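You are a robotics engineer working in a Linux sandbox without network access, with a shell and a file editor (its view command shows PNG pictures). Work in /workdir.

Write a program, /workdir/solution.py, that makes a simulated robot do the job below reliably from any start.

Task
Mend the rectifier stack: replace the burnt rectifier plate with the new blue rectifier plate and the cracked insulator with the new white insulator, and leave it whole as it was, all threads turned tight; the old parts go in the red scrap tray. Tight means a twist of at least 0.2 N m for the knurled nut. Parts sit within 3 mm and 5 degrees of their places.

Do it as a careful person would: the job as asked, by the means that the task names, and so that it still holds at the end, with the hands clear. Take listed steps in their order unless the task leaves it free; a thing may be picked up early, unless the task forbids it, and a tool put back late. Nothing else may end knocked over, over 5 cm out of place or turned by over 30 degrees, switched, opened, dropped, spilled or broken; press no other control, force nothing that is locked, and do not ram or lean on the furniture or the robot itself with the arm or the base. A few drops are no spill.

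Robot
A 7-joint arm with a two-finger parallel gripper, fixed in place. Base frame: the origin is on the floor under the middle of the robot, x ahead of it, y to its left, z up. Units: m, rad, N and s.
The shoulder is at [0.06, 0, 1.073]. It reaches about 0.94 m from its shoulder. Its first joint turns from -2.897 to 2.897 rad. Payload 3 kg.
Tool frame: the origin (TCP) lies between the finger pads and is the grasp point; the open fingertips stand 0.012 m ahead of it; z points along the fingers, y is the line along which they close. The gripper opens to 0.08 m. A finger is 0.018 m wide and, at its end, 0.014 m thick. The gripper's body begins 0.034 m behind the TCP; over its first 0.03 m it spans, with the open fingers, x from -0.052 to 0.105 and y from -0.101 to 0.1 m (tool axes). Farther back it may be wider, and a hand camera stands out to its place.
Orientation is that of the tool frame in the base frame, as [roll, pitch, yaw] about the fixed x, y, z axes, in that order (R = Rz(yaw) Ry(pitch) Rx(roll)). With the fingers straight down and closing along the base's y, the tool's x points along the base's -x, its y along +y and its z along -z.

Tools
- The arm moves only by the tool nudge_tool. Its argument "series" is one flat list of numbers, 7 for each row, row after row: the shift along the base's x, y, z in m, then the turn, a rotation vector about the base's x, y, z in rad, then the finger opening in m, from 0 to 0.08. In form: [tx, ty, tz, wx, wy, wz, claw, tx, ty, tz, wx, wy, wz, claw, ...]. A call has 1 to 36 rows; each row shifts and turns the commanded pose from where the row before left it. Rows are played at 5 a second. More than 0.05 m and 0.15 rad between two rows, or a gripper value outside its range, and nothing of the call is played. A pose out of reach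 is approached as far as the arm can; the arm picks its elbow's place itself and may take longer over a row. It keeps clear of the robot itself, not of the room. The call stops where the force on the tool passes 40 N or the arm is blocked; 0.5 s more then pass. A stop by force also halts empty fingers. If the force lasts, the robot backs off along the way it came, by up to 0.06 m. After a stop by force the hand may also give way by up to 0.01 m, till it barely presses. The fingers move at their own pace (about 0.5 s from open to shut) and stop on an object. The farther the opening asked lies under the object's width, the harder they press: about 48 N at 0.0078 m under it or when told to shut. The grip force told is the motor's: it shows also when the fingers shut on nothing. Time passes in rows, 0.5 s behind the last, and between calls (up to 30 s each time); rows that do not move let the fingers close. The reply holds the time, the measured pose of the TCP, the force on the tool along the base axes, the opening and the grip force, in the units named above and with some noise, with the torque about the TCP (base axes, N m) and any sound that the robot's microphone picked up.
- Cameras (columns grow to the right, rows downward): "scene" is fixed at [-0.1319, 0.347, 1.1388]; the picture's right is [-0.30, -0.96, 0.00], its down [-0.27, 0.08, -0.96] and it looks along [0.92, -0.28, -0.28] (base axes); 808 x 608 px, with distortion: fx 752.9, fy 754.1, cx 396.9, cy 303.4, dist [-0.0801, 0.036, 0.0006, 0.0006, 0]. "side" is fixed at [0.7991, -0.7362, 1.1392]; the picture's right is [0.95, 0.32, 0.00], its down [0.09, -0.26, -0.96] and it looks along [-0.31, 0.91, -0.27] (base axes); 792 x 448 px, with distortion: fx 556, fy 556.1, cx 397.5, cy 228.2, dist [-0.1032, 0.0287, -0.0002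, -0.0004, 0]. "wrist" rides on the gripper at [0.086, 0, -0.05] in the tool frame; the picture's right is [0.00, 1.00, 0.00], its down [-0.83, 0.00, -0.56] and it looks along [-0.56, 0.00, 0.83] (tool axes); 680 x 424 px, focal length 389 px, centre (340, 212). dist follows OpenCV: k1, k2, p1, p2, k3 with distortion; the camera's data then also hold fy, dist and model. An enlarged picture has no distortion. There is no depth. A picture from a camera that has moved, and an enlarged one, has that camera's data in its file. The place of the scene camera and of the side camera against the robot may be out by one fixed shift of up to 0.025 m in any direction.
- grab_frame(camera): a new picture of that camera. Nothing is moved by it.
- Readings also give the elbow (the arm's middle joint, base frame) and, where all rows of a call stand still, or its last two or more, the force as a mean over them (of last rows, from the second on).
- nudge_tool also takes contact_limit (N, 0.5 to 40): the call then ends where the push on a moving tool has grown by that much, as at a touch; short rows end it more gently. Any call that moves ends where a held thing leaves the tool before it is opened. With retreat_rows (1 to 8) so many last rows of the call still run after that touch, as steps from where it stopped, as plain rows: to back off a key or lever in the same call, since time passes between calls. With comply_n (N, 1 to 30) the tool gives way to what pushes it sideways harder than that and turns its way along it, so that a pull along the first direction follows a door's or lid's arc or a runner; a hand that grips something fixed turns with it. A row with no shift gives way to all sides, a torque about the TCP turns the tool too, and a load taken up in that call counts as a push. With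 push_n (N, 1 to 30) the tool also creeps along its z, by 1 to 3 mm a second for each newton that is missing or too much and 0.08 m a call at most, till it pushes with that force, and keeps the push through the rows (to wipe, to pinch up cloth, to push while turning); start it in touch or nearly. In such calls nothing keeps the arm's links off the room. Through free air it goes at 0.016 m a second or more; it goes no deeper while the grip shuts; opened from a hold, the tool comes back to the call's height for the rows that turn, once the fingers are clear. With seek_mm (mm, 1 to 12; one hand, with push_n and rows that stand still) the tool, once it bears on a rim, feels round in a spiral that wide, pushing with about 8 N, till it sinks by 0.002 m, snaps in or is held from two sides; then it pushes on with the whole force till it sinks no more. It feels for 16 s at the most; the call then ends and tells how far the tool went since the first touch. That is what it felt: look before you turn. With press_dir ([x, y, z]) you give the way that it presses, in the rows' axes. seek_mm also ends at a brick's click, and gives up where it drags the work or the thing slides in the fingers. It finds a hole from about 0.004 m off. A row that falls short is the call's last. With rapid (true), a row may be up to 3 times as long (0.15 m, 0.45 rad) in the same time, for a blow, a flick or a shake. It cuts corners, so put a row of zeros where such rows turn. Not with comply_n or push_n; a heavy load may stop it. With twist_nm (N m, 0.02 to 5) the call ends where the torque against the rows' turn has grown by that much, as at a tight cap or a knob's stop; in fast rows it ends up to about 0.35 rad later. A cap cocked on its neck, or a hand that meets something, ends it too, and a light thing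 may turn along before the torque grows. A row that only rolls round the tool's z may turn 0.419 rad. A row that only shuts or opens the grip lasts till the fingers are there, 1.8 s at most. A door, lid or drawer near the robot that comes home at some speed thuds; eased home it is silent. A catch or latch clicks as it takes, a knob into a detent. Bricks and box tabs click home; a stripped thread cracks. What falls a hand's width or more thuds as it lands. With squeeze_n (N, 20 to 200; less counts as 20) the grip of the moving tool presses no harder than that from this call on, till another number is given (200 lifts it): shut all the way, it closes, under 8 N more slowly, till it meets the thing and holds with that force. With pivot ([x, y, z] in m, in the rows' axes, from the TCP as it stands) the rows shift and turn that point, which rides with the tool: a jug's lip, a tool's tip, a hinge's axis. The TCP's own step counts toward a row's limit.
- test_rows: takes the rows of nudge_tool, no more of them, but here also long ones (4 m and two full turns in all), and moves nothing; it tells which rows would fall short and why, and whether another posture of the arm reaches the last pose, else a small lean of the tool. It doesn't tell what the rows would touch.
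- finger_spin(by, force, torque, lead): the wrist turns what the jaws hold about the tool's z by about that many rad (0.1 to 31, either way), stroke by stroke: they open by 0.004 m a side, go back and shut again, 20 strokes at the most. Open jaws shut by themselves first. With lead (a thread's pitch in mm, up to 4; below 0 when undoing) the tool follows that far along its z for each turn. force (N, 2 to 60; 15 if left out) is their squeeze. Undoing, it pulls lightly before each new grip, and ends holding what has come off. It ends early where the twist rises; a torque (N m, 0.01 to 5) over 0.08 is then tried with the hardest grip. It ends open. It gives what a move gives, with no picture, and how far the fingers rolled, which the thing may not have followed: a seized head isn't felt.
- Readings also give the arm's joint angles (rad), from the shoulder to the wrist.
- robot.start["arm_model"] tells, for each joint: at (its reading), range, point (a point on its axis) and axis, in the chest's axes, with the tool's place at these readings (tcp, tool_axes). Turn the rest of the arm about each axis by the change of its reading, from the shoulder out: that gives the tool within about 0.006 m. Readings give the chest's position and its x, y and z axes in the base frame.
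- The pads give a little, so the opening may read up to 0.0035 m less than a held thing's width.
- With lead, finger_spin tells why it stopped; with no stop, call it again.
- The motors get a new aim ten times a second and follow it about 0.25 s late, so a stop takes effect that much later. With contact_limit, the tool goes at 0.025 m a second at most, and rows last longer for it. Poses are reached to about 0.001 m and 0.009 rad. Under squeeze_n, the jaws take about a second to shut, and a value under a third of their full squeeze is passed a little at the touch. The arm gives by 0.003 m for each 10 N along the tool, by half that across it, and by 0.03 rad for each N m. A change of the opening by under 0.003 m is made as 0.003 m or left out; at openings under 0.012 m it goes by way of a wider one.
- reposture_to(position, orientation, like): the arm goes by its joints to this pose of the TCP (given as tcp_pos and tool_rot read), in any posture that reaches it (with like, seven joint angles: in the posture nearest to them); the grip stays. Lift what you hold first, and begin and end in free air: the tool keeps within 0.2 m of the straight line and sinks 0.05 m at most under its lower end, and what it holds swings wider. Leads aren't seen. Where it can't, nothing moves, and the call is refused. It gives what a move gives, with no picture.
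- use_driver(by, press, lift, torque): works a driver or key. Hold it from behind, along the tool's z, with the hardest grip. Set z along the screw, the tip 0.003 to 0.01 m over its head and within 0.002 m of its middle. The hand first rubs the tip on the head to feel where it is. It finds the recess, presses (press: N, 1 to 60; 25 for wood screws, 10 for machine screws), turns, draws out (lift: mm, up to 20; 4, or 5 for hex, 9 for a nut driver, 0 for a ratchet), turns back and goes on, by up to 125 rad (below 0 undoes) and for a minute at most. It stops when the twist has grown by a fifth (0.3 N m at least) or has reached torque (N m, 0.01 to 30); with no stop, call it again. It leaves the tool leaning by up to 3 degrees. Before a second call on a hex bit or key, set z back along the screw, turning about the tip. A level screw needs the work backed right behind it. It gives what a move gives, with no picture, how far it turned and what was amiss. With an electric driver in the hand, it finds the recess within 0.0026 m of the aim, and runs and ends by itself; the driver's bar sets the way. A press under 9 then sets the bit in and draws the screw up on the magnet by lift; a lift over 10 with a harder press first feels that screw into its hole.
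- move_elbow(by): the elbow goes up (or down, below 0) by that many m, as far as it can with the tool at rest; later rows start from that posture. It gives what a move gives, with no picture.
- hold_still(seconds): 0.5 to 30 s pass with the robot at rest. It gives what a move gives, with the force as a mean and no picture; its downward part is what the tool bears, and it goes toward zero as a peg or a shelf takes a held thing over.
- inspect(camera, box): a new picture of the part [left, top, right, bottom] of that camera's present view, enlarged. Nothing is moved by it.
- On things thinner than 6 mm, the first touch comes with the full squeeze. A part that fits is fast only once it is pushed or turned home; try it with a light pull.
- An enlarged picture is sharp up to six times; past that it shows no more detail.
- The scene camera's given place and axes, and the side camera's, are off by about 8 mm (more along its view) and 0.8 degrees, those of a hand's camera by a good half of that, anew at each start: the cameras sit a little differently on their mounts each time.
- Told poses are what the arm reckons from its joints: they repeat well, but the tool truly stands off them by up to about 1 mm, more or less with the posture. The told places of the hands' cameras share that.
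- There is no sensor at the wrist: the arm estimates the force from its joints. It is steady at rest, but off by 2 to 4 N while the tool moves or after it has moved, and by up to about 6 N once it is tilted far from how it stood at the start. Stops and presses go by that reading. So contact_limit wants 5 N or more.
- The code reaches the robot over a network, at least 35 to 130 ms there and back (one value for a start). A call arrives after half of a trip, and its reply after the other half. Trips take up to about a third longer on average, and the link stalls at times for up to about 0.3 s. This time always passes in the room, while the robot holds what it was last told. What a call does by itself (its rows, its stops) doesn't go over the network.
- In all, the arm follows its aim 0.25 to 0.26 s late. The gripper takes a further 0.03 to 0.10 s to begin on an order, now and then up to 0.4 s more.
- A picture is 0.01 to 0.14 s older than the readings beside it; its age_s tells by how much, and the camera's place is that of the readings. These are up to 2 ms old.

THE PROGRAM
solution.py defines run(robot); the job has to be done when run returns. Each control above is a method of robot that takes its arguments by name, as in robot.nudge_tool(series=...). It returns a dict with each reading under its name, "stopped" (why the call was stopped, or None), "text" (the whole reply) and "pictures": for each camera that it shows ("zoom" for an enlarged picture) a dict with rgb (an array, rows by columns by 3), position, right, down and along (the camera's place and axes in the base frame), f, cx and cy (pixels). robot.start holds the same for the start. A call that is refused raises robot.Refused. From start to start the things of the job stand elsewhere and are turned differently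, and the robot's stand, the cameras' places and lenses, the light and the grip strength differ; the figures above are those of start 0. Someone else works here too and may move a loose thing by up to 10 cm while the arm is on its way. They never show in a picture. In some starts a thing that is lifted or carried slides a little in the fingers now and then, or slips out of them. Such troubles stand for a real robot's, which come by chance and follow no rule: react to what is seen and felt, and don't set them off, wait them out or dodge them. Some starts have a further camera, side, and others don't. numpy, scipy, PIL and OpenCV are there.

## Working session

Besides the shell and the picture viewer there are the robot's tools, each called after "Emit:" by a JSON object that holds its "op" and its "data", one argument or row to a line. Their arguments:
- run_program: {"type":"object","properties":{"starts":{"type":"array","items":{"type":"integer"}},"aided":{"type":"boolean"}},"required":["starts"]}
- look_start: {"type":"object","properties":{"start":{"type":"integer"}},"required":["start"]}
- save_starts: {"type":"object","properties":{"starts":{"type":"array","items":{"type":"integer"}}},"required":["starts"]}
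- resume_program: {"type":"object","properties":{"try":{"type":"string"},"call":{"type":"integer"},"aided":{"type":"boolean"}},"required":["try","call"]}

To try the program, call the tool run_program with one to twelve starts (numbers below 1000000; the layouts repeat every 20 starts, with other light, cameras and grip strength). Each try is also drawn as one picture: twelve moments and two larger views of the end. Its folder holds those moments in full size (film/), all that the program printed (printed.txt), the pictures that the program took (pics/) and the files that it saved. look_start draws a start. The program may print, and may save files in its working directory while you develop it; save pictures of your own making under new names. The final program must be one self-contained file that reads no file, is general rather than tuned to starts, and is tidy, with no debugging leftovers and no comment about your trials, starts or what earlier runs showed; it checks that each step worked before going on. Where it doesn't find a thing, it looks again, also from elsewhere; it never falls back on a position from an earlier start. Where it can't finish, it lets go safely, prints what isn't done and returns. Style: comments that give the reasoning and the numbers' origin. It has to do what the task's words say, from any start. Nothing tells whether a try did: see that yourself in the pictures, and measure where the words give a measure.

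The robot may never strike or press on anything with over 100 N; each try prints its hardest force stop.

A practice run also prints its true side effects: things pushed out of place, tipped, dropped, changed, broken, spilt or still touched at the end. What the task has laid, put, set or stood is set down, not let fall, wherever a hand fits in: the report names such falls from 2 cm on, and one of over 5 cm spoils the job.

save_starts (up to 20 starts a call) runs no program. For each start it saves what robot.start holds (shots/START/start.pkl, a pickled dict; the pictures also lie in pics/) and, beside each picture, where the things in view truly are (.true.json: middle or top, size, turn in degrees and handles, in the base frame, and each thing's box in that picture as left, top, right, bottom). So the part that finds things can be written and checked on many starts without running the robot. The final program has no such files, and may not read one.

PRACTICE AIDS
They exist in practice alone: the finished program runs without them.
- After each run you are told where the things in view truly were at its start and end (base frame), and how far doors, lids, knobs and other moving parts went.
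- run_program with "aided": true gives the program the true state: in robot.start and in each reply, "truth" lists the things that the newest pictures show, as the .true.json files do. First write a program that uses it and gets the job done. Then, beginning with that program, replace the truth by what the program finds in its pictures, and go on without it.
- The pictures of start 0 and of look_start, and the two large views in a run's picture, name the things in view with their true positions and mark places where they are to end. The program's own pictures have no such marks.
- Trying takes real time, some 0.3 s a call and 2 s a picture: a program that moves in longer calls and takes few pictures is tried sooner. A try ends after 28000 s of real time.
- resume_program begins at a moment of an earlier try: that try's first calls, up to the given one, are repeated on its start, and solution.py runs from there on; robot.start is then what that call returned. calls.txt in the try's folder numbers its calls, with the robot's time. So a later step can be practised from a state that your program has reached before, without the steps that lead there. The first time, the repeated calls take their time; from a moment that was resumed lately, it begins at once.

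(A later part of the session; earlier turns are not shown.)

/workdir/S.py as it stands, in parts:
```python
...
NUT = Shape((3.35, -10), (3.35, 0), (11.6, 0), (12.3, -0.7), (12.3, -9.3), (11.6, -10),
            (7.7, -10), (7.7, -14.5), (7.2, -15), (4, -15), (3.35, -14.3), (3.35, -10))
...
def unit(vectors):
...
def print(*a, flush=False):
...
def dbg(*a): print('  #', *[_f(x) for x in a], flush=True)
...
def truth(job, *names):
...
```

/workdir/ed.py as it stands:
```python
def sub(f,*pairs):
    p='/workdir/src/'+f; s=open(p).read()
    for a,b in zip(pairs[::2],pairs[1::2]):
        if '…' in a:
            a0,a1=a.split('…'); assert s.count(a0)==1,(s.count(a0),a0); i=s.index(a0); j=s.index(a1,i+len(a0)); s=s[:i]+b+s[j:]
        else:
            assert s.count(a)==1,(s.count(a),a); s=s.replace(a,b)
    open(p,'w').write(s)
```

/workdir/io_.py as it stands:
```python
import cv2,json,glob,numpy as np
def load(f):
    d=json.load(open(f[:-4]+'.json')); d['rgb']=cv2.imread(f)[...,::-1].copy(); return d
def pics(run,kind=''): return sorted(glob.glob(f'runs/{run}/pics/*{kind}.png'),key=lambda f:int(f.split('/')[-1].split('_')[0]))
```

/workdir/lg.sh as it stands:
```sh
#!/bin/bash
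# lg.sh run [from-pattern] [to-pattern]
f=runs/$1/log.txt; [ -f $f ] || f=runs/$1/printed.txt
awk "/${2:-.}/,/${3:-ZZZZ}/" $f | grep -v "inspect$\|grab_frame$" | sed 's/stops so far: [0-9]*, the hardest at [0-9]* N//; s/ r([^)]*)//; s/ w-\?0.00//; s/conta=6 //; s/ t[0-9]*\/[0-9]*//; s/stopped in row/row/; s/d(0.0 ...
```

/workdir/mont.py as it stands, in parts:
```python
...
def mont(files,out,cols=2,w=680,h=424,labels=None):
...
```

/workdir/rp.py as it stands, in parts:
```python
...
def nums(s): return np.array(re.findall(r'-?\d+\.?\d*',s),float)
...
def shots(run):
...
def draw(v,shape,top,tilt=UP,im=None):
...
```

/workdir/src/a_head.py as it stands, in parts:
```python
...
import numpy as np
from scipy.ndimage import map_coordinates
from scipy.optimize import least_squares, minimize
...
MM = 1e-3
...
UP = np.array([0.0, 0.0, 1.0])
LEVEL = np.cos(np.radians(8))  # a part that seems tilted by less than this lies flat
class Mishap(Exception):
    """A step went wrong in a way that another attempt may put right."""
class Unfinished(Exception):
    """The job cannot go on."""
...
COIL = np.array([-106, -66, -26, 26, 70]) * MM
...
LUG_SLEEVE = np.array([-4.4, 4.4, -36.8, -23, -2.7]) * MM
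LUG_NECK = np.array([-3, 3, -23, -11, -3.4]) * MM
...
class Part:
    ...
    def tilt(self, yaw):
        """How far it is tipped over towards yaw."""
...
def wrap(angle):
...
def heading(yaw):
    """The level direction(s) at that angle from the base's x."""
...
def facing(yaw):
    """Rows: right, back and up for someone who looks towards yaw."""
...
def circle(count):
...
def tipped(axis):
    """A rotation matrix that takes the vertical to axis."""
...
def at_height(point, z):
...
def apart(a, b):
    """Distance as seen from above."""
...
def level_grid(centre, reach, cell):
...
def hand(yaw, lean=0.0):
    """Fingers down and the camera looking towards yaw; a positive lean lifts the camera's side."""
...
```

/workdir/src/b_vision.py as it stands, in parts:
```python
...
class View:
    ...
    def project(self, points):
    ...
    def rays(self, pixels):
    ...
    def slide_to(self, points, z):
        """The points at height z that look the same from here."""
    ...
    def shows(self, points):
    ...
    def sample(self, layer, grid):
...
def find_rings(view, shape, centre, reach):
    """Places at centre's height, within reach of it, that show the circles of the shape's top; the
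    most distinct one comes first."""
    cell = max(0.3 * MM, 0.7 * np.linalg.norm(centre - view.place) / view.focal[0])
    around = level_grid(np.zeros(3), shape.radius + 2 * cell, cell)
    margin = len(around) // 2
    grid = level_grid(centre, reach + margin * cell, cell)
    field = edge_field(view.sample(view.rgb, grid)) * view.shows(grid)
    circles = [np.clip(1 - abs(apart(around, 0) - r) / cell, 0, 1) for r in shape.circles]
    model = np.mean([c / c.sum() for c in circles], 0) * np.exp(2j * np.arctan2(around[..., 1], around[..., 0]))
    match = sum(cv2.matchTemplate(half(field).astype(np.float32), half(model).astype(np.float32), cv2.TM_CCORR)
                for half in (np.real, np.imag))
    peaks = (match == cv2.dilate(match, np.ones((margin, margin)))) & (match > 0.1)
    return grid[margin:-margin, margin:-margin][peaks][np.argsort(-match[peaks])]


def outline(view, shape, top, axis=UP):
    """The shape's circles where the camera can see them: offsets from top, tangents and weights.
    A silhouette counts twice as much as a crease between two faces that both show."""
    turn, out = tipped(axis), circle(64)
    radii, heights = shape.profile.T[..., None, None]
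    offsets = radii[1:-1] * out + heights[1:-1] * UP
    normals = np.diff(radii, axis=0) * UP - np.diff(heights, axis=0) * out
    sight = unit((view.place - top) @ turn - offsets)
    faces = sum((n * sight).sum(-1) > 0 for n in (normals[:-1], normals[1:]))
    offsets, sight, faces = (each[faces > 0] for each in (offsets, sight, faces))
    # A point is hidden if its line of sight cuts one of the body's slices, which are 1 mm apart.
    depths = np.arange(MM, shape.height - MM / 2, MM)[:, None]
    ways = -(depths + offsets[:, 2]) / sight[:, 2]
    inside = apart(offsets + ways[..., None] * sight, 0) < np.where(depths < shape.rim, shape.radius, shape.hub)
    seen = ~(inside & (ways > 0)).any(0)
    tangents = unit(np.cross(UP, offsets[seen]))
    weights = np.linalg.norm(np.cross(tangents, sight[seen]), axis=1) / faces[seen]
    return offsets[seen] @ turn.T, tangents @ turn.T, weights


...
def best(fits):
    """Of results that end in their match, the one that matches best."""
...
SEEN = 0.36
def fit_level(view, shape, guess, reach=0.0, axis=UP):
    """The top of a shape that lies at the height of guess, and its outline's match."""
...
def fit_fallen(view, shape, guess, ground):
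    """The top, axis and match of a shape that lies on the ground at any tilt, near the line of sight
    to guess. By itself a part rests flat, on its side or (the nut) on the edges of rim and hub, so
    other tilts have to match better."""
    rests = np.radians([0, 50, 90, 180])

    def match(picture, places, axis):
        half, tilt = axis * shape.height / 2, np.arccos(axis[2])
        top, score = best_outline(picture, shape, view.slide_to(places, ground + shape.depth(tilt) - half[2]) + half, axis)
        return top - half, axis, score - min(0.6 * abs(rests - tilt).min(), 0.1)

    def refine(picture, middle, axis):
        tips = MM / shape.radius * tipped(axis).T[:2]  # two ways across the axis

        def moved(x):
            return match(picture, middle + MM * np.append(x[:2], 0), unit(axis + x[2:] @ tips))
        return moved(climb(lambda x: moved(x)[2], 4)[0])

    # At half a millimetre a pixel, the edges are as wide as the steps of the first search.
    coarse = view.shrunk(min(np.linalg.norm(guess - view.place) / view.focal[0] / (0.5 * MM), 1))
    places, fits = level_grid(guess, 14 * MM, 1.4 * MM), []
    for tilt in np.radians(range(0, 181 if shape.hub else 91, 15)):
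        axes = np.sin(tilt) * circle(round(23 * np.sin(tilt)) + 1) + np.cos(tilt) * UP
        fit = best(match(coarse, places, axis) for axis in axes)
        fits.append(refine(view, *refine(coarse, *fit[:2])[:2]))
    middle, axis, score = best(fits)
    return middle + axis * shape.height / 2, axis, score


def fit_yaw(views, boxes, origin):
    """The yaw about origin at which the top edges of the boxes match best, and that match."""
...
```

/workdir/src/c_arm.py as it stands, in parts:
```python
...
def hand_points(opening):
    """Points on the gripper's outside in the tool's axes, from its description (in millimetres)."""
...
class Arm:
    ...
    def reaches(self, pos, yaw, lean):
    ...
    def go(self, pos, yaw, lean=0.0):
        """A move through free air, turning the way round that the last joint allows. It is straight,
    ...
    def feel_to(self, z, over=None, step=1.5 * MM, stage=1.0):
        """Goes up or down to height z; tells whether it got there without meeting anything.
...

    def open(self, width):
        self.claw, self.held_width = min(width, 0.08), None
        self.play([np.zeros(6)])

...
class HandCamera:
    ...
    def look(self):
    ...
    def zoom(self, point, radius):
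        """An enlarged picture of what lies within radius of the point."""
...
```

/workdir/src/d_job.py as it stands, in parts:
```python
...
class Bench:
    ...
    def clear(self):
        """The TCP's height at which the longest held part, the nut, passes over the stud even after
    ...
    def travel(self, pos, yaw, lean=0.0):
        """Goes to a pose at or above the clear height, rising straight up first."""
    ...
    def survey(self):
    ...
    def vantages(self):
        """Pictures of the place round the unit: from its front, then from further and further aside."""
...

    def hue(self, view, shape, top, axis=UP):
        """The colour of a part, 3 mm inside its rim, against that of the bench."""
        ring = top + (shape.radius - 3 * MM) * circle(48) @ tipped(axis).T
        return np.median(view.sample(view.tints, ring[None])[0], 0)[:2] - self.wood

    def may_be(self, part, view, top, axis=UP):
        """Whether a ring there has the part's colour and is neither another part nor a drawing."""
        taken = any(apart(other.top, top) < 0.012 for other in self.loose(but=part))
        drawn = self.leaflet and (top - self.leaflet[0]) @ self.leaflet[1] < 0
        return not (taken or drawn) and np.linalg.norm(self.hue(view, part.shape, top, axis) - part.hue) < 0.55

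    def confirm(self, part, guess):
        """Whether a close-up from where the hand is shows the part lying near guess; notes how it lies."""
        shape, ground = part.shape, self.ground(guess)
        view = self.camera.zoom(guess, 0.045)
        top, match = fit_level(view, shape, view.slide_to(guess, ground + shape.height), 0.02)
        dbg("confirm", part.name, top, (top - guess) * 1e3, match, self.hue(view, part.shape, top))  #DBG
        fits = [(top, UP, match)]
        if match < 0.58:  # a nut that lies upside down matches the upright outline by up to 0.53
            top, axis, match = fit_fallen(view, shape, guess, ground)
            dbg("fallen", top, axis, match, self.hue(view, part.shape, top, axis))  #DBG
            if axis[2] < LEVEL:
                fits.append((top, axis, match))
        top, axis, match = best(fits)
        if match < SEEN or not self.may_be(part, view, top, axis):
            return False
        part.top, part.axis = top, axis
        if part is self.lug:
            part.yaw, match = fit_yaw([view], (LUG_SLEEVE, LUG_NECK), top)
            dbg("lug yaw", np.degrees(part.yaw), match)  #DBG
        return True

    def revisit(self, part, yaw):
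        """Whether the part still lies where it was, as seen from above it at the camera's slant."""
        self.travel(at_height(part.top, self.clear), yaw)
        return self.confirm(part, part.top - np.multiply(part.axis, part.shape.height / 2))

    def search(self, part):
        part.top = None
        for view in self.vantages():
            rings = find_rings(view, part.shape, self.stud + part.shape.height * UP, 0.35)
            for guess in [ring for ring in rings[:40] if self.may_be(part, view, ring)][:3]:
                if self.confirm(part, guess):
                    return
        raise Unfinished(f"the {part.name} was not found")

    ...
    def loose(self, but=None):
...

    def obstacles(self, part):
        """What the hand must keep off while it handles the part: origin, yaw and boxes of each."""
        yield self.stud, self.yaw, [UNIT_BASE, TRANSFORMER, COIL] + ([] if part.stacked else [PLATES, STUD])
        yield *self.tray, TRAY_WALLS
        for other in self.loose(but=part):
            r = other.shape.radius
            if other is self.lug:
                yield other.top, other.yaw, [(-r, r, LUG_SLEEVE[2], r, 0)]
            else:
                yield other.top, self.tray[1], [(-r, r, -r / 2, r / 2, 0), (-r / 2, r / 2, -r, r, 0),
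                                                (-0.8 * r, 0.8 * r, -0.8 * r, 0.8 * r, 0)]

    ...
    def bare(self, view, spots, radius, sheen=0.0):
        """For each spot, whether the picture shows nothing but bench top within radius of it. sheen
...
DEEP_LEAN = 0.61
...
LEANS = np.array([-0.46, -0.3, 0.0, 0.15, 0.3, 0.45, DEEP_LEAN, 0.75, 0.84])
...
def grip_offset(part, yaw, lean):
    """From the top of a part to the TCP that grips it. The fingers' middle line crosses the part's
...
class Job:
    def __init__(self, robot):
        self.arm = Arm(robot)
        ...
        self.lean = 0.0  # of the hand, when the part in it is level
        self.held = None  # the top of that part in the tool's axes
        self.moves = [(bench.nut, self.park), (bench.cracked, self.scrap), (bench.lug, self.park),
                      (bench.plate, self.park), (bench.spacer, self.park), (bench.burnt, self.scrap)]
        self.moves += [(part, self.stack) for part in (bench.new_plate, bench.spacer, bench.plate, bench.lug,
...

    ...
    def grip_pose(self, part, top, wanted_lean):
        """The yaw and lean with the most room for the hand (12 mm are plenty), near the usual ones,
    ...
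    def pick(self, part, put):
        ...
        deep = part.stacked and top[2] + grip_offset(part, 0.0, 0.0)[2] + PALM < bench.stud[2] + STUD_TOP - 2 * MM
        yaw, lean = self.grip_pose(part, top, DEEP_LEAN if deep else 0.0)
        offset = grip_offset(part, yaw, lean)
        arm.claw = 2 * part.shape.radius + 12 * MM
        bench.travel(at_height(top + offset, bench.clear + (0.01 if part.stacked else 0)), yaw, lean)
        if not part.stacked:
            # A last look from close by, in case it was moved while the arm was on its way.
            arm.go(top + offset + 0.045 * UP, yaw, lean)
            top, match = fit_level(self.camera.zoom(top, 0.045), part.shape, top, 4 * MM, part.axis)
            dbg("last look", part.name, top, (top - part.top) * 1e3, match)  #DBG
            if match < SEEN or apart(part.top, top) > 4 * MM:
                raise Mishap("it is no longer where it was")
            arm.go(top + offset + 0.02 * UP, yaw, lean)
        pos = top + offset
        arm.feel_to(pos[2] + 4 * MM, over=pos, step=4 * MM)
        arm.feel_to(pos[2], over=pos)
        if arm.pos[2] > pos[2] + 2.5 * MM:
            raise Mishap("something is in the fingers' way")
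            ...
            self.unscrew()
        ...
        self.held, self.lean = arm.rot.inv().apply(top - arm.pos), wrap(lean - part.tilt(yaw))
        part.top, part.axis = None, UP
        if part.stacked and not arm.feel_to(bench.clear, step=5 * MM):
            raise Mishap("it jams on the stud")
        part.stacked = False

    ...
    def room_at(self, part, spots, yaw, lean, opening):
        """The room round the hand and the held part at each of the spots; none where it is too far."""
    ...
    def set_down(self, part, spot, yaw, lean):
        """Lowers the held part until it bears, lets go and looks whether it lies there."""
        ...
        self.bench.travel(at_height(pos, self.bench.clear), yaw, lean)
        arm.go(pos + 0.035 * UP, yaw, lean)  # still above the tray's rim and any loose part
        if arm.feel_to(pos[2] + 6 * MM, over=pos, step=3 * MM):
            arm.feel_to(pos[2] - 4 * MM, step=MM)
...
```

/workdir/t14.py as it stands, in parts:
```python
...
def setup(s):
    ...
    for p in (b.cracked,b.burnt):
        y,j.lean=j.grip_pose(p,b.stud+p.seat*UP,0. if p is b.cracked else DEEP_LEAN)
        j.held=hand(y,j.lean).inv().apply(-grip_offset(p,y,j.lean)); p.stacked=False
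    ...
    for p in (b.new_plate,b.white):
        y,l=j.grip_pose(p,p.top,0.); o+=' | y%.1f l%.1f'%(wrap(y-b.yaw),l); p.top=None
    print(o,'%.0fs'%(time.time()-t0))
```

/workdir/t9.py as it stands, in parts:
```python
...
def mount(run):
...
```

```bash
cd /workdir && W=200 ./lg.sh 015_start121 "drop white insulator 226" "Trying" | head -20; grep -o "limit at [0-9]* N" runs/015_start121/log.txt | tr '\n' ' '; cat > t18.py <<'EOF'
from rp import *
import sys
ims=[];lab=[]
for a in sys.argv[2:]:
    r,cs=a.split(':'); S_=shots(r)
    for c in map(int,cs.split(',')):
        s=S_[c] if c<0 else [s for s in S_ if s.call>=c][0]
        ims.append(s.file); lab.append(r+' %d'%s.call)
n=int(sys.argv[1]); mont(ims,'v/a.png',n,1200//n,750//n,lab)
EOF
python t18.py 3 015_start121:227,231 015_start120:-1 015_start127:-1 015_start123:66,-3
```

```text
=== drop white insulator 226
>227 3r d(-79.5 -10.8 0.2) -> (375.9 518.7 896.4) F(-1 1 -1.7) T0.01 g30.0/0 
  # confirm white insulator [0.3760 0.5194 0.7477] [0.09 0.17 4.00] 0.6105 [-0.0486 0.0535]
  # grip pose white insulator 0.0000 [0.0000 12.00]
>229 1r d(0.1 0.7 0.1) w0.01 -> (375.8 520.1 896.6) F(-2 2 -1.8) T-0.04 g42.0/0 
>230 3r d(0.2 -0.7 -98.4) -> (375.9 519.4 798.4) F(-2 -1 -1.6) T-0.01 g42.0/0 
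  # last look white insulator [0.3757 0.5195 0.7477] [-0.3411 0.0315 0.0000] 0.5718
>232 1r d(-0.2 0.1 -25.2) -> (376.5 519.3 781.3) F(-0 2 1.1) T0.09 g42.0/0  | row 1: the force on the tool passed its limit at 73 N (the readings are from after the stop)
mishap the arm did not get where it was sent
>233 1r -> (377.0 519.3 781.5) F(-1 2 1.4) T-0.03 g47.0/0 
>234 6r d(0.0 0.0 115.0) -> (376.5 518.9 895.9) F(-1 3 -1.8) T-0.08 g47.0/0 
>235 1r d(-0.5 0.5 0.6) -> (375.9 519.7 896.7) F(-1 2 -1.6) T-0.04 g47.0/0 
  # confirm white insulator [0.3759 0.5194 0.7477] [-0.10 -0.07 4.00] 0.6244 [-0.0481 0.0530]
  # grip pose white insulator 0.0000 [0.0000 12.00]
>237 1r d(-0.0 -0.3 -0.2) -> (375.9 519.4 896.5) F(-2 2 -1.9) T-0.02 g42.0/0 
>238 3r d(-0.0 -0.0 -98.3) -> (376.3 518.9 798.2) F(-1 2 -1.2) T-0.01 g42.0/0 
  # last look white insulator [0.3758 0.5193 0.7477] [-0.0567 -0.0840 0.0000] 0.5779
>240 1r d(-0.5 0.4 -25.0) -> (375.8 520.1 781.2) F(-2 -1 0.0) T0.04 g42.0/0  | row 1: the force on the tool passed its limit at 68 N (the readings are from after the stop)
Trying the white insulator again: the arm did not get where it was sent.
limit at 73 N limit at 68 N limit at 51 N limit at 76 N limit at 47 N limit at 85 N limit at 75 N limit at 68 N limit at 72 N limit at 46 N limit at 40 N 
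```

View /workdir/v/a.png

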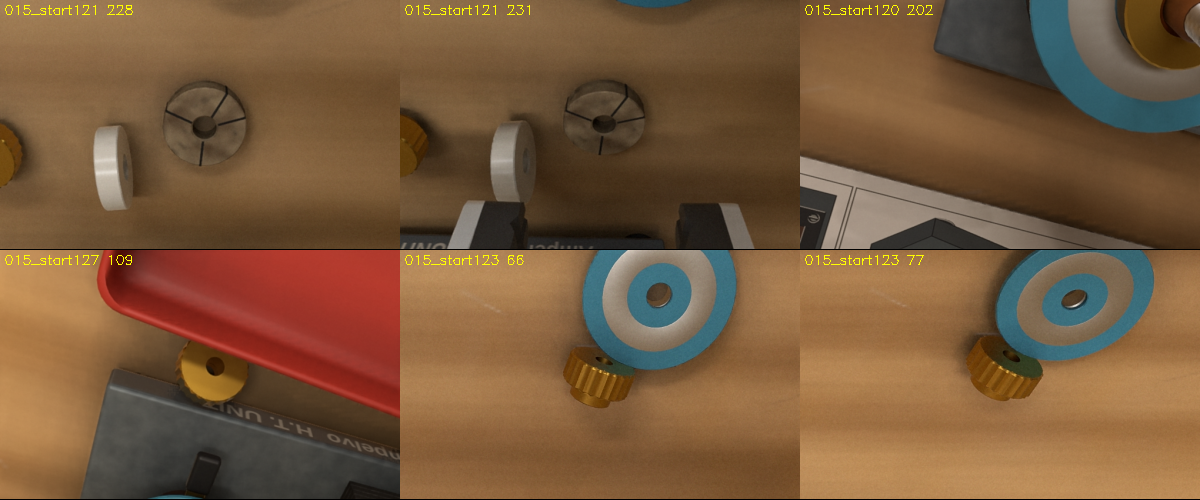

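```bash
cd /workdir && cat >> rp.py <<'EOF'
import json
def truths(run):
    out={}
    for l in open(f'runs/{run}/truth.jsonl'):
        n,T=json.loads(l); out[n]=T['things'] if isinstance(T,dict) else T
    return out
EOF
cat > t23.py <<'EOF'
from rp import *
import sys
for r in sys.argv[1:]:
    T=truths(r); print(r)
    for s in shots(r):
        if ('fallen' in s.notes or 'last look' in s.notes) and 'knurled' in s.notes:
            t=[t for t in T[s.call] if t['name']=='knurled nut']; t=t[0] if t else {}
            if 'last look' in s.notes and t.get('tilt',0)<5 and t: continue
            L=s.notes.split('\n'); a=nums(L[0]); o='%d true %s %s | '%(s.call,np.round(np.array(t.get('centre',[0,0,0]))*1e3),t.get('tilt'))
            if 'fallen' in s.notes:
                b=nums(L[1]); o+='lvl %.2f fallen %s %.0f m%.2f hue %s'%(a[6],np.round((b[:3]-b[3:6]*.0075)*1e3),np.degrees(np.arccos(b[5])),b[6],b[7:9])
            else: o+='LAST d%s m%.2f'%(a[3:5],a[6])
            print(o)
EOF
python t23.py 015_start120 015_start121 015_start123 015_start126 015_start127
```

```text
015_start120
139 true [550.  44. 752.] 90 | lvl 0.31 fallen [550.  43. 753.] 90 m0.54 hue [ 0.19 -0.48]
141 true [550.  44. 752.] 90 | lvl 0.35 fallen [550.  43. 753.] 90 m0.64 hue [ 0.24 -0.78]
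144 true [550.  44. 752.] 90 | LAST d[0.05 0.61] m0.54
179 true [499. -17. 752.] 90 | lvl 0.20 fallen [786. 188. 751.] 50 m0.39 hue [-0.22  0.3 ]
184 true [499. -17. 752.] 90 | lvl 0.37 fallen [496. -18. 753.] 90 m0.62 hue [ 0.21 -0.58]
186 true [499. -17. 752.] 90 | lvl 0.35 fallen [496. -25. 754.] 114 m0.45 hue [ 0.02 -0.04]
189 true [499. -17. 752.] 90 | LAST d[3.43 2.63] m0.46
193 true [499. -17. 752.] 90 | lvl 0.34 fallen [496. -25. 754.] 111 m0.41 hue [ 0.02 -0.04]
196 true [499. -17. 752.] 90 | lvl 0.25 fallen [788. 208. 753.] 90 m0.51 hue [-0.25  0.32]
199 true [499. -17. 752.] 90 | lvl 0.26 fallen [804. 170. 753.] 90 m0.46 hue [-0.19  0.29]
200 true [499. -17. 752.] 90 | lvl 0.25 fallen [766. 163. 751.] 50 m0.45 hue [ 0.11 -0.74]
202 true [499. -17. 752.] 90 | lvl 0.06 fallen [785. 176. 752.] 58 m0.40 hue [-0.12  0.2 ]
015_start121
132 true [518. 445. 747.] 0 | lvl 0.04 fallen [477. 541. 752.] 90 m0.08 hue [ 0.02 -0.06]
174 true [444. 559. 747.] 180 | lvl 0.42 fallen [444. 559. 747.] 180 m0.58 hue [ 0.22 -0.95]
176 true [444. 559. 747.] 180 | lvl 0.47 fallen [444. 560. 747.] 180 m0.62 hue [ 0.15 -0.8 ]
179 true [444. 559. 747.] 180 | LAST d[-0.8   0.58] m0.61
198 true [477. 481. 747.] 0 | lvl 0.14 fallen [476. 502. 752.] 72 m0.18 hue [ 0.02 -0.04]
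202 true [477. 481. 747.] 0 | lvl 0.12 fallen [477. 502. 752.] 72 m0.17 hue [ 0.02 -0.04]
015_start123
66 true [480. 111. 752.] 90 | lvl 0.30 fallen [451. 124. 754.] 112 m0.39 hue [-0.14  0.19]
69 true [480. 111. 752.] 90 | lvl 0.29 fallen [465. 107. 753.] 90 m0.42 hue [-0.2   0.27]
74 true [480. 111. 752.] 90 | lvl 0.32 fallen [479. 110. 752.] 90 m0.61 hue [-0.28 -0.42]
77 true [480. 111. 752.] 90 | lvl 0.30 fallen [479. 109. 753.] 90 m0.60 hue [-0.37 -0.17]
015_start126
65 true [0. 0. 0.] None | lvl 0.47 fallen [729.  79. 747.] 180 m0.62 hue [ 0.14 -0.8 ]
67 true [0. 0. 0.] None | lvl 0.43 fallen [729.  78. 747.] 180 m0.62 hue [ 0.16 -0.86]
70 true [0. 0. 0.] None | LAST d[-0.21  0.83] m0.65
196 true [803.  82. 747.] 180 | lvl 0.46 fallen [803.  82. 747.] 180 m0.68 hue [ 0.22 -0.96]
198 true [803.  82. 747.] 180 | lvl 0.44 fallen [804.  80. 747.] 180 m0.63 hue [ 0.18 -0.89]
201 true [803.  82. 747.] 180 | LAST d[0.44 1.22] m0.77
218 true [749.  29. 752.] 90 | lvl 0.18 fallen [750.  28. 752.] 90 m0.59 hue [ 0.21 -1.03]
220 true [749.  29. 752.] 90 | lvl 0.20 fallen [750.  28. 752.] 90 m0.59 hue [ 0.2  -1.01]
223 true [749.  29. 752.] 90 | LAST d[-0.72 -0.49] m0.59
290 true [783. 175. 752.] 90 | lvl 0.21 fallen [783. 175. 752.] 90 m0.69 hue [ 0.25 -1.08]
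292 true [783. 175. 752.] 90 | lvl 0.28 fallen [783. 174. 752.] 90 m0.66 hue [ 0.22 -0.75]
295 true [783. 175. 752.] 90 | LAST d[ 0.2  -0.36] m0.61
015_start127
44 true [0. 0. 0.] None | lvl 0.48 fallen [767.  67. 747.] 180 m0.65 hue [ 0.19 -1.06]
46 true [0. 0. 0.] None | lvl 0.44 fallen [766.  66. 747.] 180 m0.61 hue [ 0.13 -0.95]
49 true [0. 0. 0.] None | LAST d[0.11 0.2 ] m0.66
66 true [770. -29. 751.] 48 | lvl 0.26 fallen [772. -27. 750.] 49 m0.69 hue [ 0.19 -1.2 ]
68 true [770. -29. 751.] 48 | lvl 0.38 fallen [771. -28. 750.] 50 m0.67 hue [ 0.14 -1.02]
71 true [770. -29. 751.] 48 | LAST d[0.1  0.28] m0.60
104 true [673.  78. 750.] 37 | lvl 0.36 fallen [678.  83. 750.] 57 m0.60 hue [-0.18  0.16]
107 true [673.  78. 750.] 37 | lvl 0.36 fallen [678.  80. 750.] 50 m0.54 hue [ 0.02 -0.62]
109 true [673.  78. 750.] 37 | lvl 0.39 fallen [663.  66. 751.] 68 m0.54 hue [ 0.59 -0.13]
```

```bash
cd /workdir && python - <<'EOF'
from ed import sub
sub('b_vision.py',
'''    peaks = (match == cv2.dilate(match, np.ones((margin, margin)))) & (match > 0.1)
    return grid[margin:-margin, margin:-margin][peaks][np.argsort(-match[peaks])]
''','''    return peaks(grid[margin:-margin, margin:-margin], match, 0.1, margin)


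def find_colour(view, hue, wood, centre, reach):
    """Likewise the places whose hue, over some 8 mm, is nearer to the one given than to the bench's."""
    grid = level_grid(centre, reach, MM)
    off = np.linalg.norm(view.sample(view.tints, grid)[..., :2] - wood - hue, axis=-1) / np.linalg.norm(hue)
    like = np.maximum(1 - off, 0) * view.shows(grid)
    # Taking off the wider surroundings leaves only patches as small as a part.
    return peaks(grid, cv2.GaussianBlur(like, (0, 0), 4) - cv2.GaussianBlur(like, (0, 0), 25), 0.2, 25)


def peaks(grid, scores, least, span):
    """The places that score highest within span cells and over least, the best one first."""
    highest = (scores == cv2.dilate(scores, np.ones((span, span)))) & (scores > least)
    return grid[highest][np.argsort(-scores[highest])]
''',
'''level_grid(guess, 14 * MM, 1.4 * MM), []''','''level_grid(guess, 0.8 * shape.radius, 1.4 * MM), []''')
sub('d_job.py',
'''    def hue(self, view, shape, top, axis=UP):…    def revisit(self, part, yaw):''',
'''    def hue(self, view, shape, top, axis=UP):
        """The colour of a part, 3 mm inside its rim, against that of the bench."""
        rings = (shape.radius - 3 * MM) * circle(32) - np.linspace(0, shape.rim, 3)[:, None, None] * UP
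        return np.median(view.sample(view.tints, top + rings @ tipped(axis).T), (0, 1))[:2] - self.wood

    def has_colour(self, part, view, top, axis=UP):
        return np.linalg.norm(self.hue(view, part.shape, top, axis) - part.hue) < 0.55

    def unclaimed(self, part, view, point):
        """Whether what shows at that point is neither another part, nor the unit, nor the leaflet."""
        taken = any(apart(other.top, point) < 0.012 for other in self.loose(but=part))
        return not taken and self.room(np.linspace(point, view.place, 80)[1:], part) > -3 * MM

    def confirm(self, part, guess, may_have_fallen=True):
        """Whether a close-up from where the hand is shows the part lying near guess; notes how it lies."""
        shape, ground = part.shape, self.ground(guess)
        view = self.camera.zoom(guess, 0.045)
        guess = view.slide_to(guess, ground + shape.height)
        top, match = fit_level(view, shape, guess, 0.03)
        dbg("confirm", part.name, top, (top - guess) * 1e3, match, self.hue(view, part.shape, top))  #DBG
        fits = [(top, UP, match)] if match > SEEN else []
        if may_have_fallen and match < 0.58:  # an upturned nut matches the upright outline by up to 0.53
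            patch = [*find_colour(view, part.hue, self.wood, guess, 0.04), guess][0]
            top, axis, match = fit_fallen(view, shape, patch, ground)
            dbg("fallen", top, axis, match, self.hue(view, part.shape, top, axis))  #DBG
            if axis[2] < LEVEL and match > 0.47:  # with so many poses to choose from, chance gives 0.45
                fits.append((top, axis, match))
        fits = [fit for fit in fits if self.has_colour(part, view, *fit[:2]) and self.unclaimed(part, view, fit[0])]
        if fits:
            part.top, part.axis, _ = best(fits)
            if part is self.lug:
                part.yaw, match = fit_yaw([view], (LUG_SLEEVE, LUG_NECK), part.top)
                dbg("lug yaw", np.degrees(part.yaw), match)  #DBG
        return bool(fits)

''',
'''        part.top = None
        for view in self.vantages():…        raise Unfinished(f"the {part.name} was not found")''',
'''        """Looks all round the unit for the part lying flat, and then for a patch of its colour."""
        part.top = None
        centre = self.stud + part.shape.height * UP
        for fallen in (False, True):
            for view in self.vantages():
                if fallen:
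                    guesses = find_colour(view, part.hue, self.wood, centre, 0.4)[:40]
                else:
                    rings = find_rings(view, part.shape, centre, 0.4)[:40]
                    guesses = [ring for ring in rings if self.has_colour(part, view, ring)]
                guesses = [self.resting(view, guess, part.shape) for guess in guesses]
                for guess in [guess for guess in guesses if self.unclaimed(part, view, guess)][:3]:
                    if self.confirm(part, guess, fallen):
                        return
''',
'''    def obstacles(self, part):''','''    def resting(self, view, point, shape):
        """The first place on the line of sight to point at which the top of a lying part can be."""
        line = view.slide_to(point, self.stud[2] + shape.height + np.arange(COIL[4], 0, -MM)[:, None])
        return next((place for place in line if place[2] <= self.ground(place) + shape.height), point)

    def obstacles(self, part):''',
'''        """The yaw and lean with the most room for the hand (12 mm are plenty), near the usual ones,…    def pick(self, part, put):''',
'''        """The hand's yaw, lean and opening for gripping the part. The merit of a pose is counted in
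        millimetres of room round the hand, of which 12 are plenty."""
        if abs(part.axis[2]) < LEVEL:  # the fingers close along its level diameter, or turn it that way
            yaws = [(np.arctan2(part.axis[1], part.axis[0]) + side + turn, 30 * abs(turn))
                    for side in (0, np.pi) for turn in np.linspace(-0.6, 0.6, 9)]
        elif part is self.bench.lug:  # further round, they would meet its tab
            yaws = [(part.yaw + turn, abs(turn)) for turn in np.linspace(-0.55, 0.55, 23)]
        else:
            yaws = [(self.bench.yaw + turn, abs(turn)) for turn in np.linspace(-np.pi, np.pi, 49)]
        options = []
        for spare, lean in itertools.product((12, 5), [wanted_lean] if part.stacked else LEANS):
            opening = 2 * part.shape.radius + spare * MM
            points = hand_points(opening)
            for yaw, cost in yaws:
                pos = top + grip_offset(part, yaw, lean)
                room = self.bench.room(pos + hand(yaw, lean).apply(points), part) / MM
                if room > -3 and self.arm.reaches(pos, yaw, lean):  # places are known to about 3 mm
                    level = wrap(lean - part.tilt(yaw))
                    cost += 12 * abs(level - wanted_lean)
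                    cost += 60 * abs(level - np.clip(level, LEANS[0], LEANS[-1]))  # it cannot be set down level
                    cost += 40 * sum(abs(wrap(yaw - y)) + abs(lean - tried) < 0.5 for y, tried in self.failed_grips)
                    cost += 100 * (room < 2)  # the last resort, as the fingers may touch something
                    options.append((yaw, lean, opening, min(room, 12) + spare - cost))
        if not options:
            raise Unfinished(f"the hand cannot get at the {part.name}")
        dbg("grip pose", part.name, wrap(best(options)[0] - self.bench.yaw), best(options)[1:])  #DBG
        return best(options)[:3]

''',
'''        yaw, lean = self.grip_pose(part, top, DEEP_LEAN if deep else 0.0)
        offset = grip_offset(part, yaw, lean)
        arm.claw = 2 * part.shape.radius + 12 * MM
''','''        yaw, lean, arm.claw = self.grip_pose(part, top, DEEP_LEAN if deep else 0.0)
        self.failed_grips.append((yaw, lean))  # until it has worked
        offset = grip_offset(part, yaw, lean)
''',
'''            arm.go(top + offset + 0.045 * UP, yaw, lean)
''','''            arm.descend(top + offset + 0.045 * UP)
''',
'''                raise Mishap("it is no longer where it was")
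            arm.go(top + offset + 0.02 * UP, yaw, lean)
        pos = top + offset
        arm.feel_to(pos[2] + 4 * MM, over=pos, step=4 * MM)
        arm.feel_to(pos[2], over=pos)
''','''                self.failed_grips.clear()
                raise Mishap("it is no longer where it was")
        pos = top + offset
        arm.centre(pos, MM)
        arm.descend(pos + 4 * MM, step=3 * MM)
        arm.feel_to(pos[2], over=pos)
''',
'''        part.top, part.axis = None, UP
''','''        part.top, part.axis = None, UP
        self.failed_grips.clear()
''',
'''        self.held = None  # the top of that part in the tool's axes
''','''        self.held = None  # the top of that part in the tool's axes
        self.failed_grips = []  # yaw and lean of the vain attempts at the present part
''',
'''        arm.go(pos + 0.035 * UP, yaw, lean)  # still above the tray's rim and any loose part
''','''        arm.descend(pos + 0.025 * UP)
''',
'''        # A part that will still lie on its side needs room…        raise Unfinished(f"there is no free place''',
'''        grid = level_grid(bench.stud, 0.3, 0.01)
        spots = grid.reshape(-1, 3)
        for view in itertools.chain([bench.overview], bench.vantages()):
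            free = bench.bare(view, spots, radius + 0.01) & (bench.room(spots[:, None] + radius * circle(24), part) > 0.012)
            # The best spot is near the stud and has 3 cm more of bare bench all round it.
            spare = 0.01 * distance_transform_edt(free.reshape(grid.shape[:2])).ravel()
            merit = 2 * np.minimum(spare, 0.03) - apart(spots, bench.stud)
            for yaw in bench.yaw + np.radians(sorted(range(-180, 180, 45), key=abs)):
                roomy = self.room_at(part, spots[free], yaw, lean, 2 * part.shape.radius + 12 * MM) > 0.012
                if roomy.any():
                    spot, _ = best(zip(spots[free][roomy], merit[free][roomy]))
                    dbg("park", part.name, facing(bench.yaw) @ (spot - bench.stud), roomy.sum(), yaw - bench.yaw, lean, self.lean)  #DBG
                    # A leaning hand has to go beyond the spot to see it past the part.
                    bench.travel(at_height(spot + 0.09 * lean * heading(yaw), bench.clear), yaw, lean)
                    if bench.bare(self.camera.look(), spot[None], radius, sheen=0.2)[0]:
                        return self.set_down(part, spot, yaw, lean)
                    free &= apart(spots, spot) > radius
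''')
sub('a_head.py','import map_coordinates','import distance_transform_edt, map_coordinates')
sub('c_arm.py','''    def open(self, width):''','''    def descend(self, pos, step=5 * MM):
        """Goes down among the things on the bench, slowly enough for any touch to stay gentle."""
        if not self.feel_to(pos[2], over=pos, step=step):
            raise Mishap("something is in the hand's way")

    def open(self, width):''')
EOF
python build.py dev out=S.py && sed -i 's/y,j.lean=j.grip_pose/y,j.lean,_=j.grip_pose/; s/y,l=j.grip_pose/y,l,_=j.grip_pose/' t14.py && cat > t24.py <<'EOF'
from rp import *
from t14 import setup
import S as M, time
out=[]
M.dbg=lambda *a: out.append(a)
for r,calls in (('015_start120',(139,179,184,186,193,196,199,200,202)),('015_start123',(66,69,74,77)),('015_start127',(104,107,109,46,68)),('015_start121',(198,174))):
    j,b=setup(int(r[-3:])%20); T=truths(r); b.nut.stacked=False
    for s in shots(r):
        if s.call in calls:
            b.wood=s.wood; b.stud=s.stud; v=s.view; b.camera.zoom=lambda *a: v; out.clear(); t0=time.time()
            g=v.slide_to(v.place+v.rays(v.size/2),s.stud[2]+.012); ok=b.confirm(b.nut,g)
            t=[t for t in T[s.call] if t['name']=='knurled nut']; t=t[0] if t else {'centre':[0,0,0]}
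            o='%s %d %s'%(r[-3:],s.call,ok)+' lvl %.2f'%out[0][4]+(' fal %.2f %s'%(out[1][3],out[1][4]) if len(out)>1 else '')
            if ok:
                o+=' err %s tilt %.0f/%s'%((b.nut.top-b.nut.axis*.0075-t['centre'])*1e3,np.degrees(np.arccos(b.nut.axis[2])),t.get('tilt'))
                try: j.grip_pose(b.nut,b.nut.top,0.); o+=' grip %s'%np.array(out[-1][3])
                except Unfinished: o+=' NOGRIP'
            print(o,'%.0fs'%(time.time()-t0))
EOF
python t24.py
```

```text
1480 lines
120 139 True lvl 0.31 fal 0.54 [ 0.18 -0.68] err [-0.16 -0.83  0.6 ] tilt 90/90 grip [ 0.84  0.04 -1.02] 4s
120 179 False lvl 0.26 fal 0.40 [-0.09  0.09] 4s
120 184 True lvl 0.37 fal 0.62 [ 0.18 -0.62] err [-2.88 -1.15  0.61] tilt 90/90 grip [ 0.84  0.04 -1.12] 4s
120 186 False lvl 0.35 fal 0.42 [ 0.11 -0.39] 4s
120 193 False lvl 0.34 fal 0.40 [ 0.04 -0.24] 4s
120 196 False lvl 0.25 fal 0.41 [ 0.18 -0.89] 4s
120 199 False lvl 0.26 fal 0.45 [-0.04 -0.04] 4s
120 200 False lvl 0.25 fal 0.40 [-0.09  0.11] 4s
120 202 False lvl 0.18 fal 0.36 [ 0.03 -0.03] 4s
123 66 True lvl 0.30 fal 0.54 [ 0.15 -0.67] err [-0.39 -1.19  0.51] tilt 90/90 grip [ -0.46   0.04 -22.88] 4s
123 69 True lvl 0.33 fal 0.59 [ 0.14 -0.63] err [-0.22 -1.11  0.5 ] tilt 90/90 grip [ -0.46   0.04 -23.16] 4s
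123 74 True lvl 0.32 fal 0.61 [ 0.09 -0.67] err [-0.78 -0.97  0.5 ] tilt 90/90 grip [ -0.46   0.04 -23.33] 4s
123 77 True lvl 0.30 fal 0.60 [ 0.16 -0.78] err [-1.03 -2.27  0.5 ] tilt 90/90 grip [ -0.46   0.04 -27.44] 4s
127 46 True lvl 0.44 fal 0.61 [ 0.14 -0.99] err [765.79  66.39 746.62] tilt 180/None grip [   0.84    0.04 -118.66] 4s
127 68 True lvl 0.38 fal 0.67 [ 0.15 -1.  ] err [ 0.97  1.26 -1.35] tilt 50/48 grip [ 0.84  0.04 23.66] 4s
127 104 True lvl 0.36 fal 0.59 [-0.   -0.65] err [5.52 4.38 0.36] tilt 57/37 NOGRIP 4s
127 107 True lvl 0.36 fal 0.54 [-0.07 -0.62] err [5.62 2.44 0.63] tilt 60/37 NOGRIP 4s
127 109 True lvl 0.39 fal 0.51 [ 0.03 -0.66] err [5.74 5.56 3.14] tilt 116/37 NOGRIP 4s
121 174 True lvl 0.42 fal 0.58 [ 0.17 -0.95] err [0.41 0.37 0.21] tilt 180/180 grip [   0.84    0.04 -119.46] 4s
121 198 True lvl 0.64 err [0.28 0.9  0.2 ] tilt 0/0 grip [ 0.    0.04 24.  ] 0s
```

```bash
cd /workdir && python t18.py 3 015_start120:184,186,189
```

```text
(no output)
```

View /workdir/v/a.png

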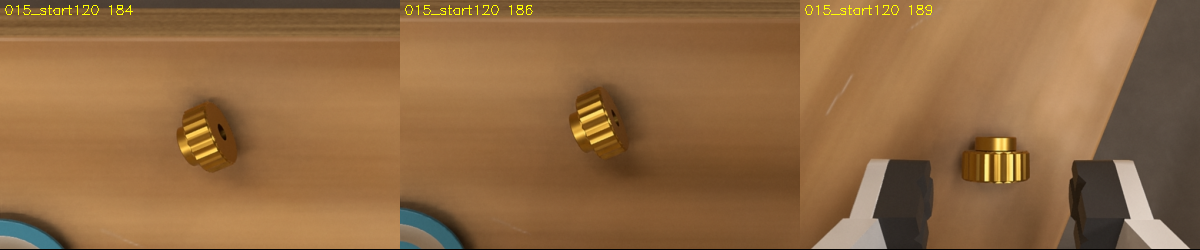

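```bash
cd /workdir && python - <<'EOF'
from ed import sub
sub('b_vision.py',
'''    return offsets[seen] @ turn.T, tangents @ turn.T, weights
''','''    offsets = offsets[seen]
    if abs(axis[2]) < 0.9:  # on its side, the rim's two straight flanks count too, and the nut's flutes
        towards = out @ unit(at_height(sight.mean(0), 0))
        flanks = shape.radius * out[(towards > -0.05) & ((towards < 0.05) | (shape is NUT))]
        lines = np.vstack([flanks - share * shape.rim * UP for share in (0.25, 0.5, 0.75)])
        offsets, tangents = np.vstack([offsets, lines]), np.vstack([tangents, np.tile(UP, (len(lines), 1))])
        weights = np.append(weights, np.full(len(lines), 0.25 * weights.sum() / len(lines)))
    return offsets @ turn.T, tangents @ turn.T, weights
''')
EOF
python build.py dev out=S.py && python t24.py | cut -c1-110
```

```text
1487 lines
120 139 True lvl 0.31 fal 0.55 [ 0.18 -0.68] err [-0.17 -0.8   0.6 ] tilt 90/90 grip [ 0.84  0.04 -1.  ] 4s
120 179 False lvl 0.26 fal 0.34 [ 0.19 -0.91] 5s
120 184 True lvl 0.37 fal 0.63 [ 0.19 -0.62] err [-2.9  -1.18  0.61] tilt 90/90 grip [ 0.84  0.04 -1.07] 5s
120 186 False lvl 0.35 fal 0.40 [ 0.15 -0.49] 4s
120 193 False lvl 0.34 fal 0.42 [ 0.15 -0.5 ] 4s
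120 196 False lvl 0.25 fal 0.35 [ 0.18 -0.89] 5s
120 199 False lvl 0.26 fal 0.36 [ 0.18 -0.9 ] 5s
120 200 False lvl 0.25 fal 0.34 [ 0.19 -0.9 ] 5s
120 202 False lvl 0.18 fal 0.24 [ 0.03 -0.03] 4s
123 66 True lvl 0.30 fal 0.53 [ 0.15 -0.67] err [-0.37 -1.18  0.51] tilt 90/90 grip [ -0.46   0.04 -23.03] 5s
123 69 True lvl 0.33 fal 0.57 [ 0.14 -0.63] err [-0.22 -1.12  0.5 ] tilt 90/90 grip [ -0.46   0.04 -23.17] 4s
123 74 True lvl 0.32 fal 0.57 [ 0.09 -0.67] err [-0.77 -0.99  0.5 ] tilt 90/90 grip [ -0.46   0.04 -23.34] 5s
123 77 True lvl 0.30 fal 0.57 [ 0.17 -0.78] err [-1.03 -2.41  0.5 ] tilt 90/90 grip [ -0.46   0.04 -27.32] 5s
127 46 True lvl 0.44 fal 0.61 [ 0.14 -0.99] err [765.79  66.39 746.62] tilt 180/None grip [   0.84    0.04 -11
127 68 True lvl 0.38 fal 0.61 [ 0.15 -1.  ] err [ 0.92  1.28 -1.37] tilt 50/48 grip [ 0.84  0.04 23.69] 5s
127 104 True lvl 0.36 fal 0.50 [ 0.   -0.66] err [5.71 4.11 0.36] tilt 57/37 NOGRIP 6s
127 107 False lvl 0.36 fal 0.43 [ 0.03 -0.62] 6s
127 109 True lvl 0.39 fal 0.44 [ 0.11 -0.66] err [-1.68 -1.34 -3.4 ] tilt 0/37 grip [ -0.46   0.04 -94.91] 6s
121 174 True lvl 0.42 fal 0.58 [ 0.17 -0.95] err [0.41 0.37 0.21] tilt 180/180 grip [   0.84    0.04 -119.46] 
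121 198 True lvl 0.64 err [0.28 0.9  0.2 ] tilt 0/0 grip [ 0.    0.04 24.  ] 0s
```

```bash
cd /workdir && cat > t25.py <<'EOF'
from rp import *
S_={s.call:s for s in shots('015_start120')}
s=S_[184]; z=s.stud[2]; t,ax,m=fit_fallen(s.view,NUT,np.array([.497,-.018,.752]),z); print(t*1e3,ax,m)
ims=[]
for c in (186,193):
    v=S_[c].view; t2,m2=best(fit_level(v,NUT,g,axis=ax) for g in level_grid(t,.003,.0015).reshape(-1,3)); print(c,(t2-t)*1e3,m2)
    p=find_colour(v,(0.13,-0.92),s.wood,np.array([.497,-.018,z+.015]),.04); print(p*1e3)
    t3,a3,m3=fit_fallen(v,NUT,p[0],z); print(t3*1e3,a3,m3)
    for tt,aa in ((t2,ax),(t3,a3)):
        im=draw(v,NUT,tt,aa); cc=v.project(t2-ax*.0075).astype(int); ims.append(im[max(cc[1]-85,0):cc[1]+85,cc[0]-85:cc[0]+85])
mont(ims,'v/a.png',4,300,300)
EOF
python t25.py
```

```text
[489.03 -15.67 752.6 ] [-0.94  0.33 -0.  ] 0.6264566501789183
186 [ 1.2  -0.32  0.  ] 0.5322022362870075
[[499.  -14.  755.3]]
[499.55 -19.43 752.61] [ 0.94 -0.34  0.  ] 0.4089471073631821
193 [ 0.91 -0.41  0.  ] 0.5652883143841704
[[498.  -14.  755.3]]
[499.33 -19.37 752.6 ] [ 0.94 -0.33  0.  ] 0.4188410550535395
```

View /workdir/v/a.png

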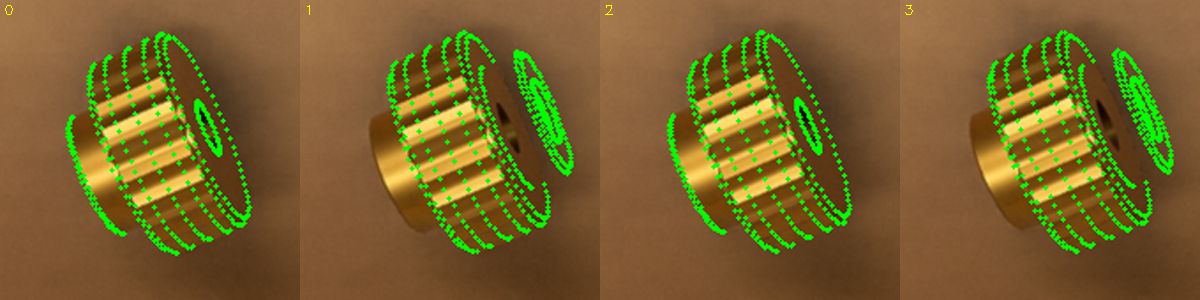

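```bash
cd /workdir && python - <<'EOF'
from ed import sub
sub('b_vision.py',
'''        fit = best(match(coarse, places, axis) for axis in axes)
        fits.append(refine(view, *refine(coarse, *fit[:2])[:2]))
''','''        for sector in np.array_split(axes, len(axes) // 8 + 1):
            fit = best(match(coarse, places, axis) for axis in sector)
            fits.append(refine(view, *refine(coarse, *fit[:2])[:2]))
''')
sub('d_job.py','match > 0.47:  # with so many poses to choose from, chance gives 0.45','match > 0.45:  # with so many poses to choose from, chance gives 0.4')
EOF
python build.py dev out=S.py && python t24.py | cut -c1-90 | head -9
cat > x5.py <<'EOF'

def _mend(self):
    b, arm = self.bench, self.arm
    if b.stud is None: b.survey()
    rng = np.random.default_rng(int(abs(self.camera.mount[0]) * 1e7))
    pick = self.pick
    todo = {b.nut: 2, b.cracked: 1, b.lug: 1, b.plate: 1, b.spacer: 1, b.burnt: 1, b.new_plate: 1, b.white: 1}
    def dropping(part, put):
        pick(part, put)
        if todo[part] and not part.fallen and abs(self.lean) < 0.7 and (part is not b.nut or todo[part] == 2 or put == self.stack):
            todo[part] -= 1
            spots = b.stud + np.array([rng.uniform(-.1, .06, 12), rng.uniform(-.15, -.09, 12), np.zeros(12)]).T @ facing(b.yaw)
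            spot = spots[b.room(spots[:, None], part).argmax()]
            b.travel(at_height(spot, b.clear), b.yaw, self.lean + rng.uniform(-.25, .2))
            dbg('DROP', part.name); arm.open(0.07)
            raise Mishap('dropped')
    self.pick = dropping
    _mend0(self)
_mend0 = Job.mend
Job.mend = _mend
Job.give_up = lambda s: None
EOF
python build.py dev min=150 exp=x5.py
```

```text
1488 lines
120 139 True lvl 0.31 fal 0.55 [ 0.18 -0.68] err [-0.17 -0.8   0.6 ] tilt 90/90 grip [ 0.8
120 179 False lvl 0.26 fal 0.34 [ 0.19 -0.91] 8s
120 184 True lvl 0.37 fal 0.63 [ 0.19 -0.62] err [-2.9  -1.18  0.61] tilt 90/90 grip [ 0.8
120 186 True lvl 0.35 fal 0.53 [ 0.15 -0.5 ] err [-1.58 -1.33  0.6 ] tilt 90/90 grip [ 0.8
120 193 True lvl 0.34 fal 0.57 [ 0.15 -0.51] err [-1.98 -1.58  0.6 ] tilt 90/90 grip [ 0.8
120 196 False lvl 0.25 fal 0.35 [ 0.18 -0.89] 8s
120 199 False lvl 0.26 fal 0.36 [ 0.18 -0.9 ] 8s
120 200 False lvl 0.25 fal 0.34 [ 0.19 -0.9 ] 8s
120 202 False lvl 0.18 fal 0.24 [ 0.03 -0.03] 8s
1509 lines
```

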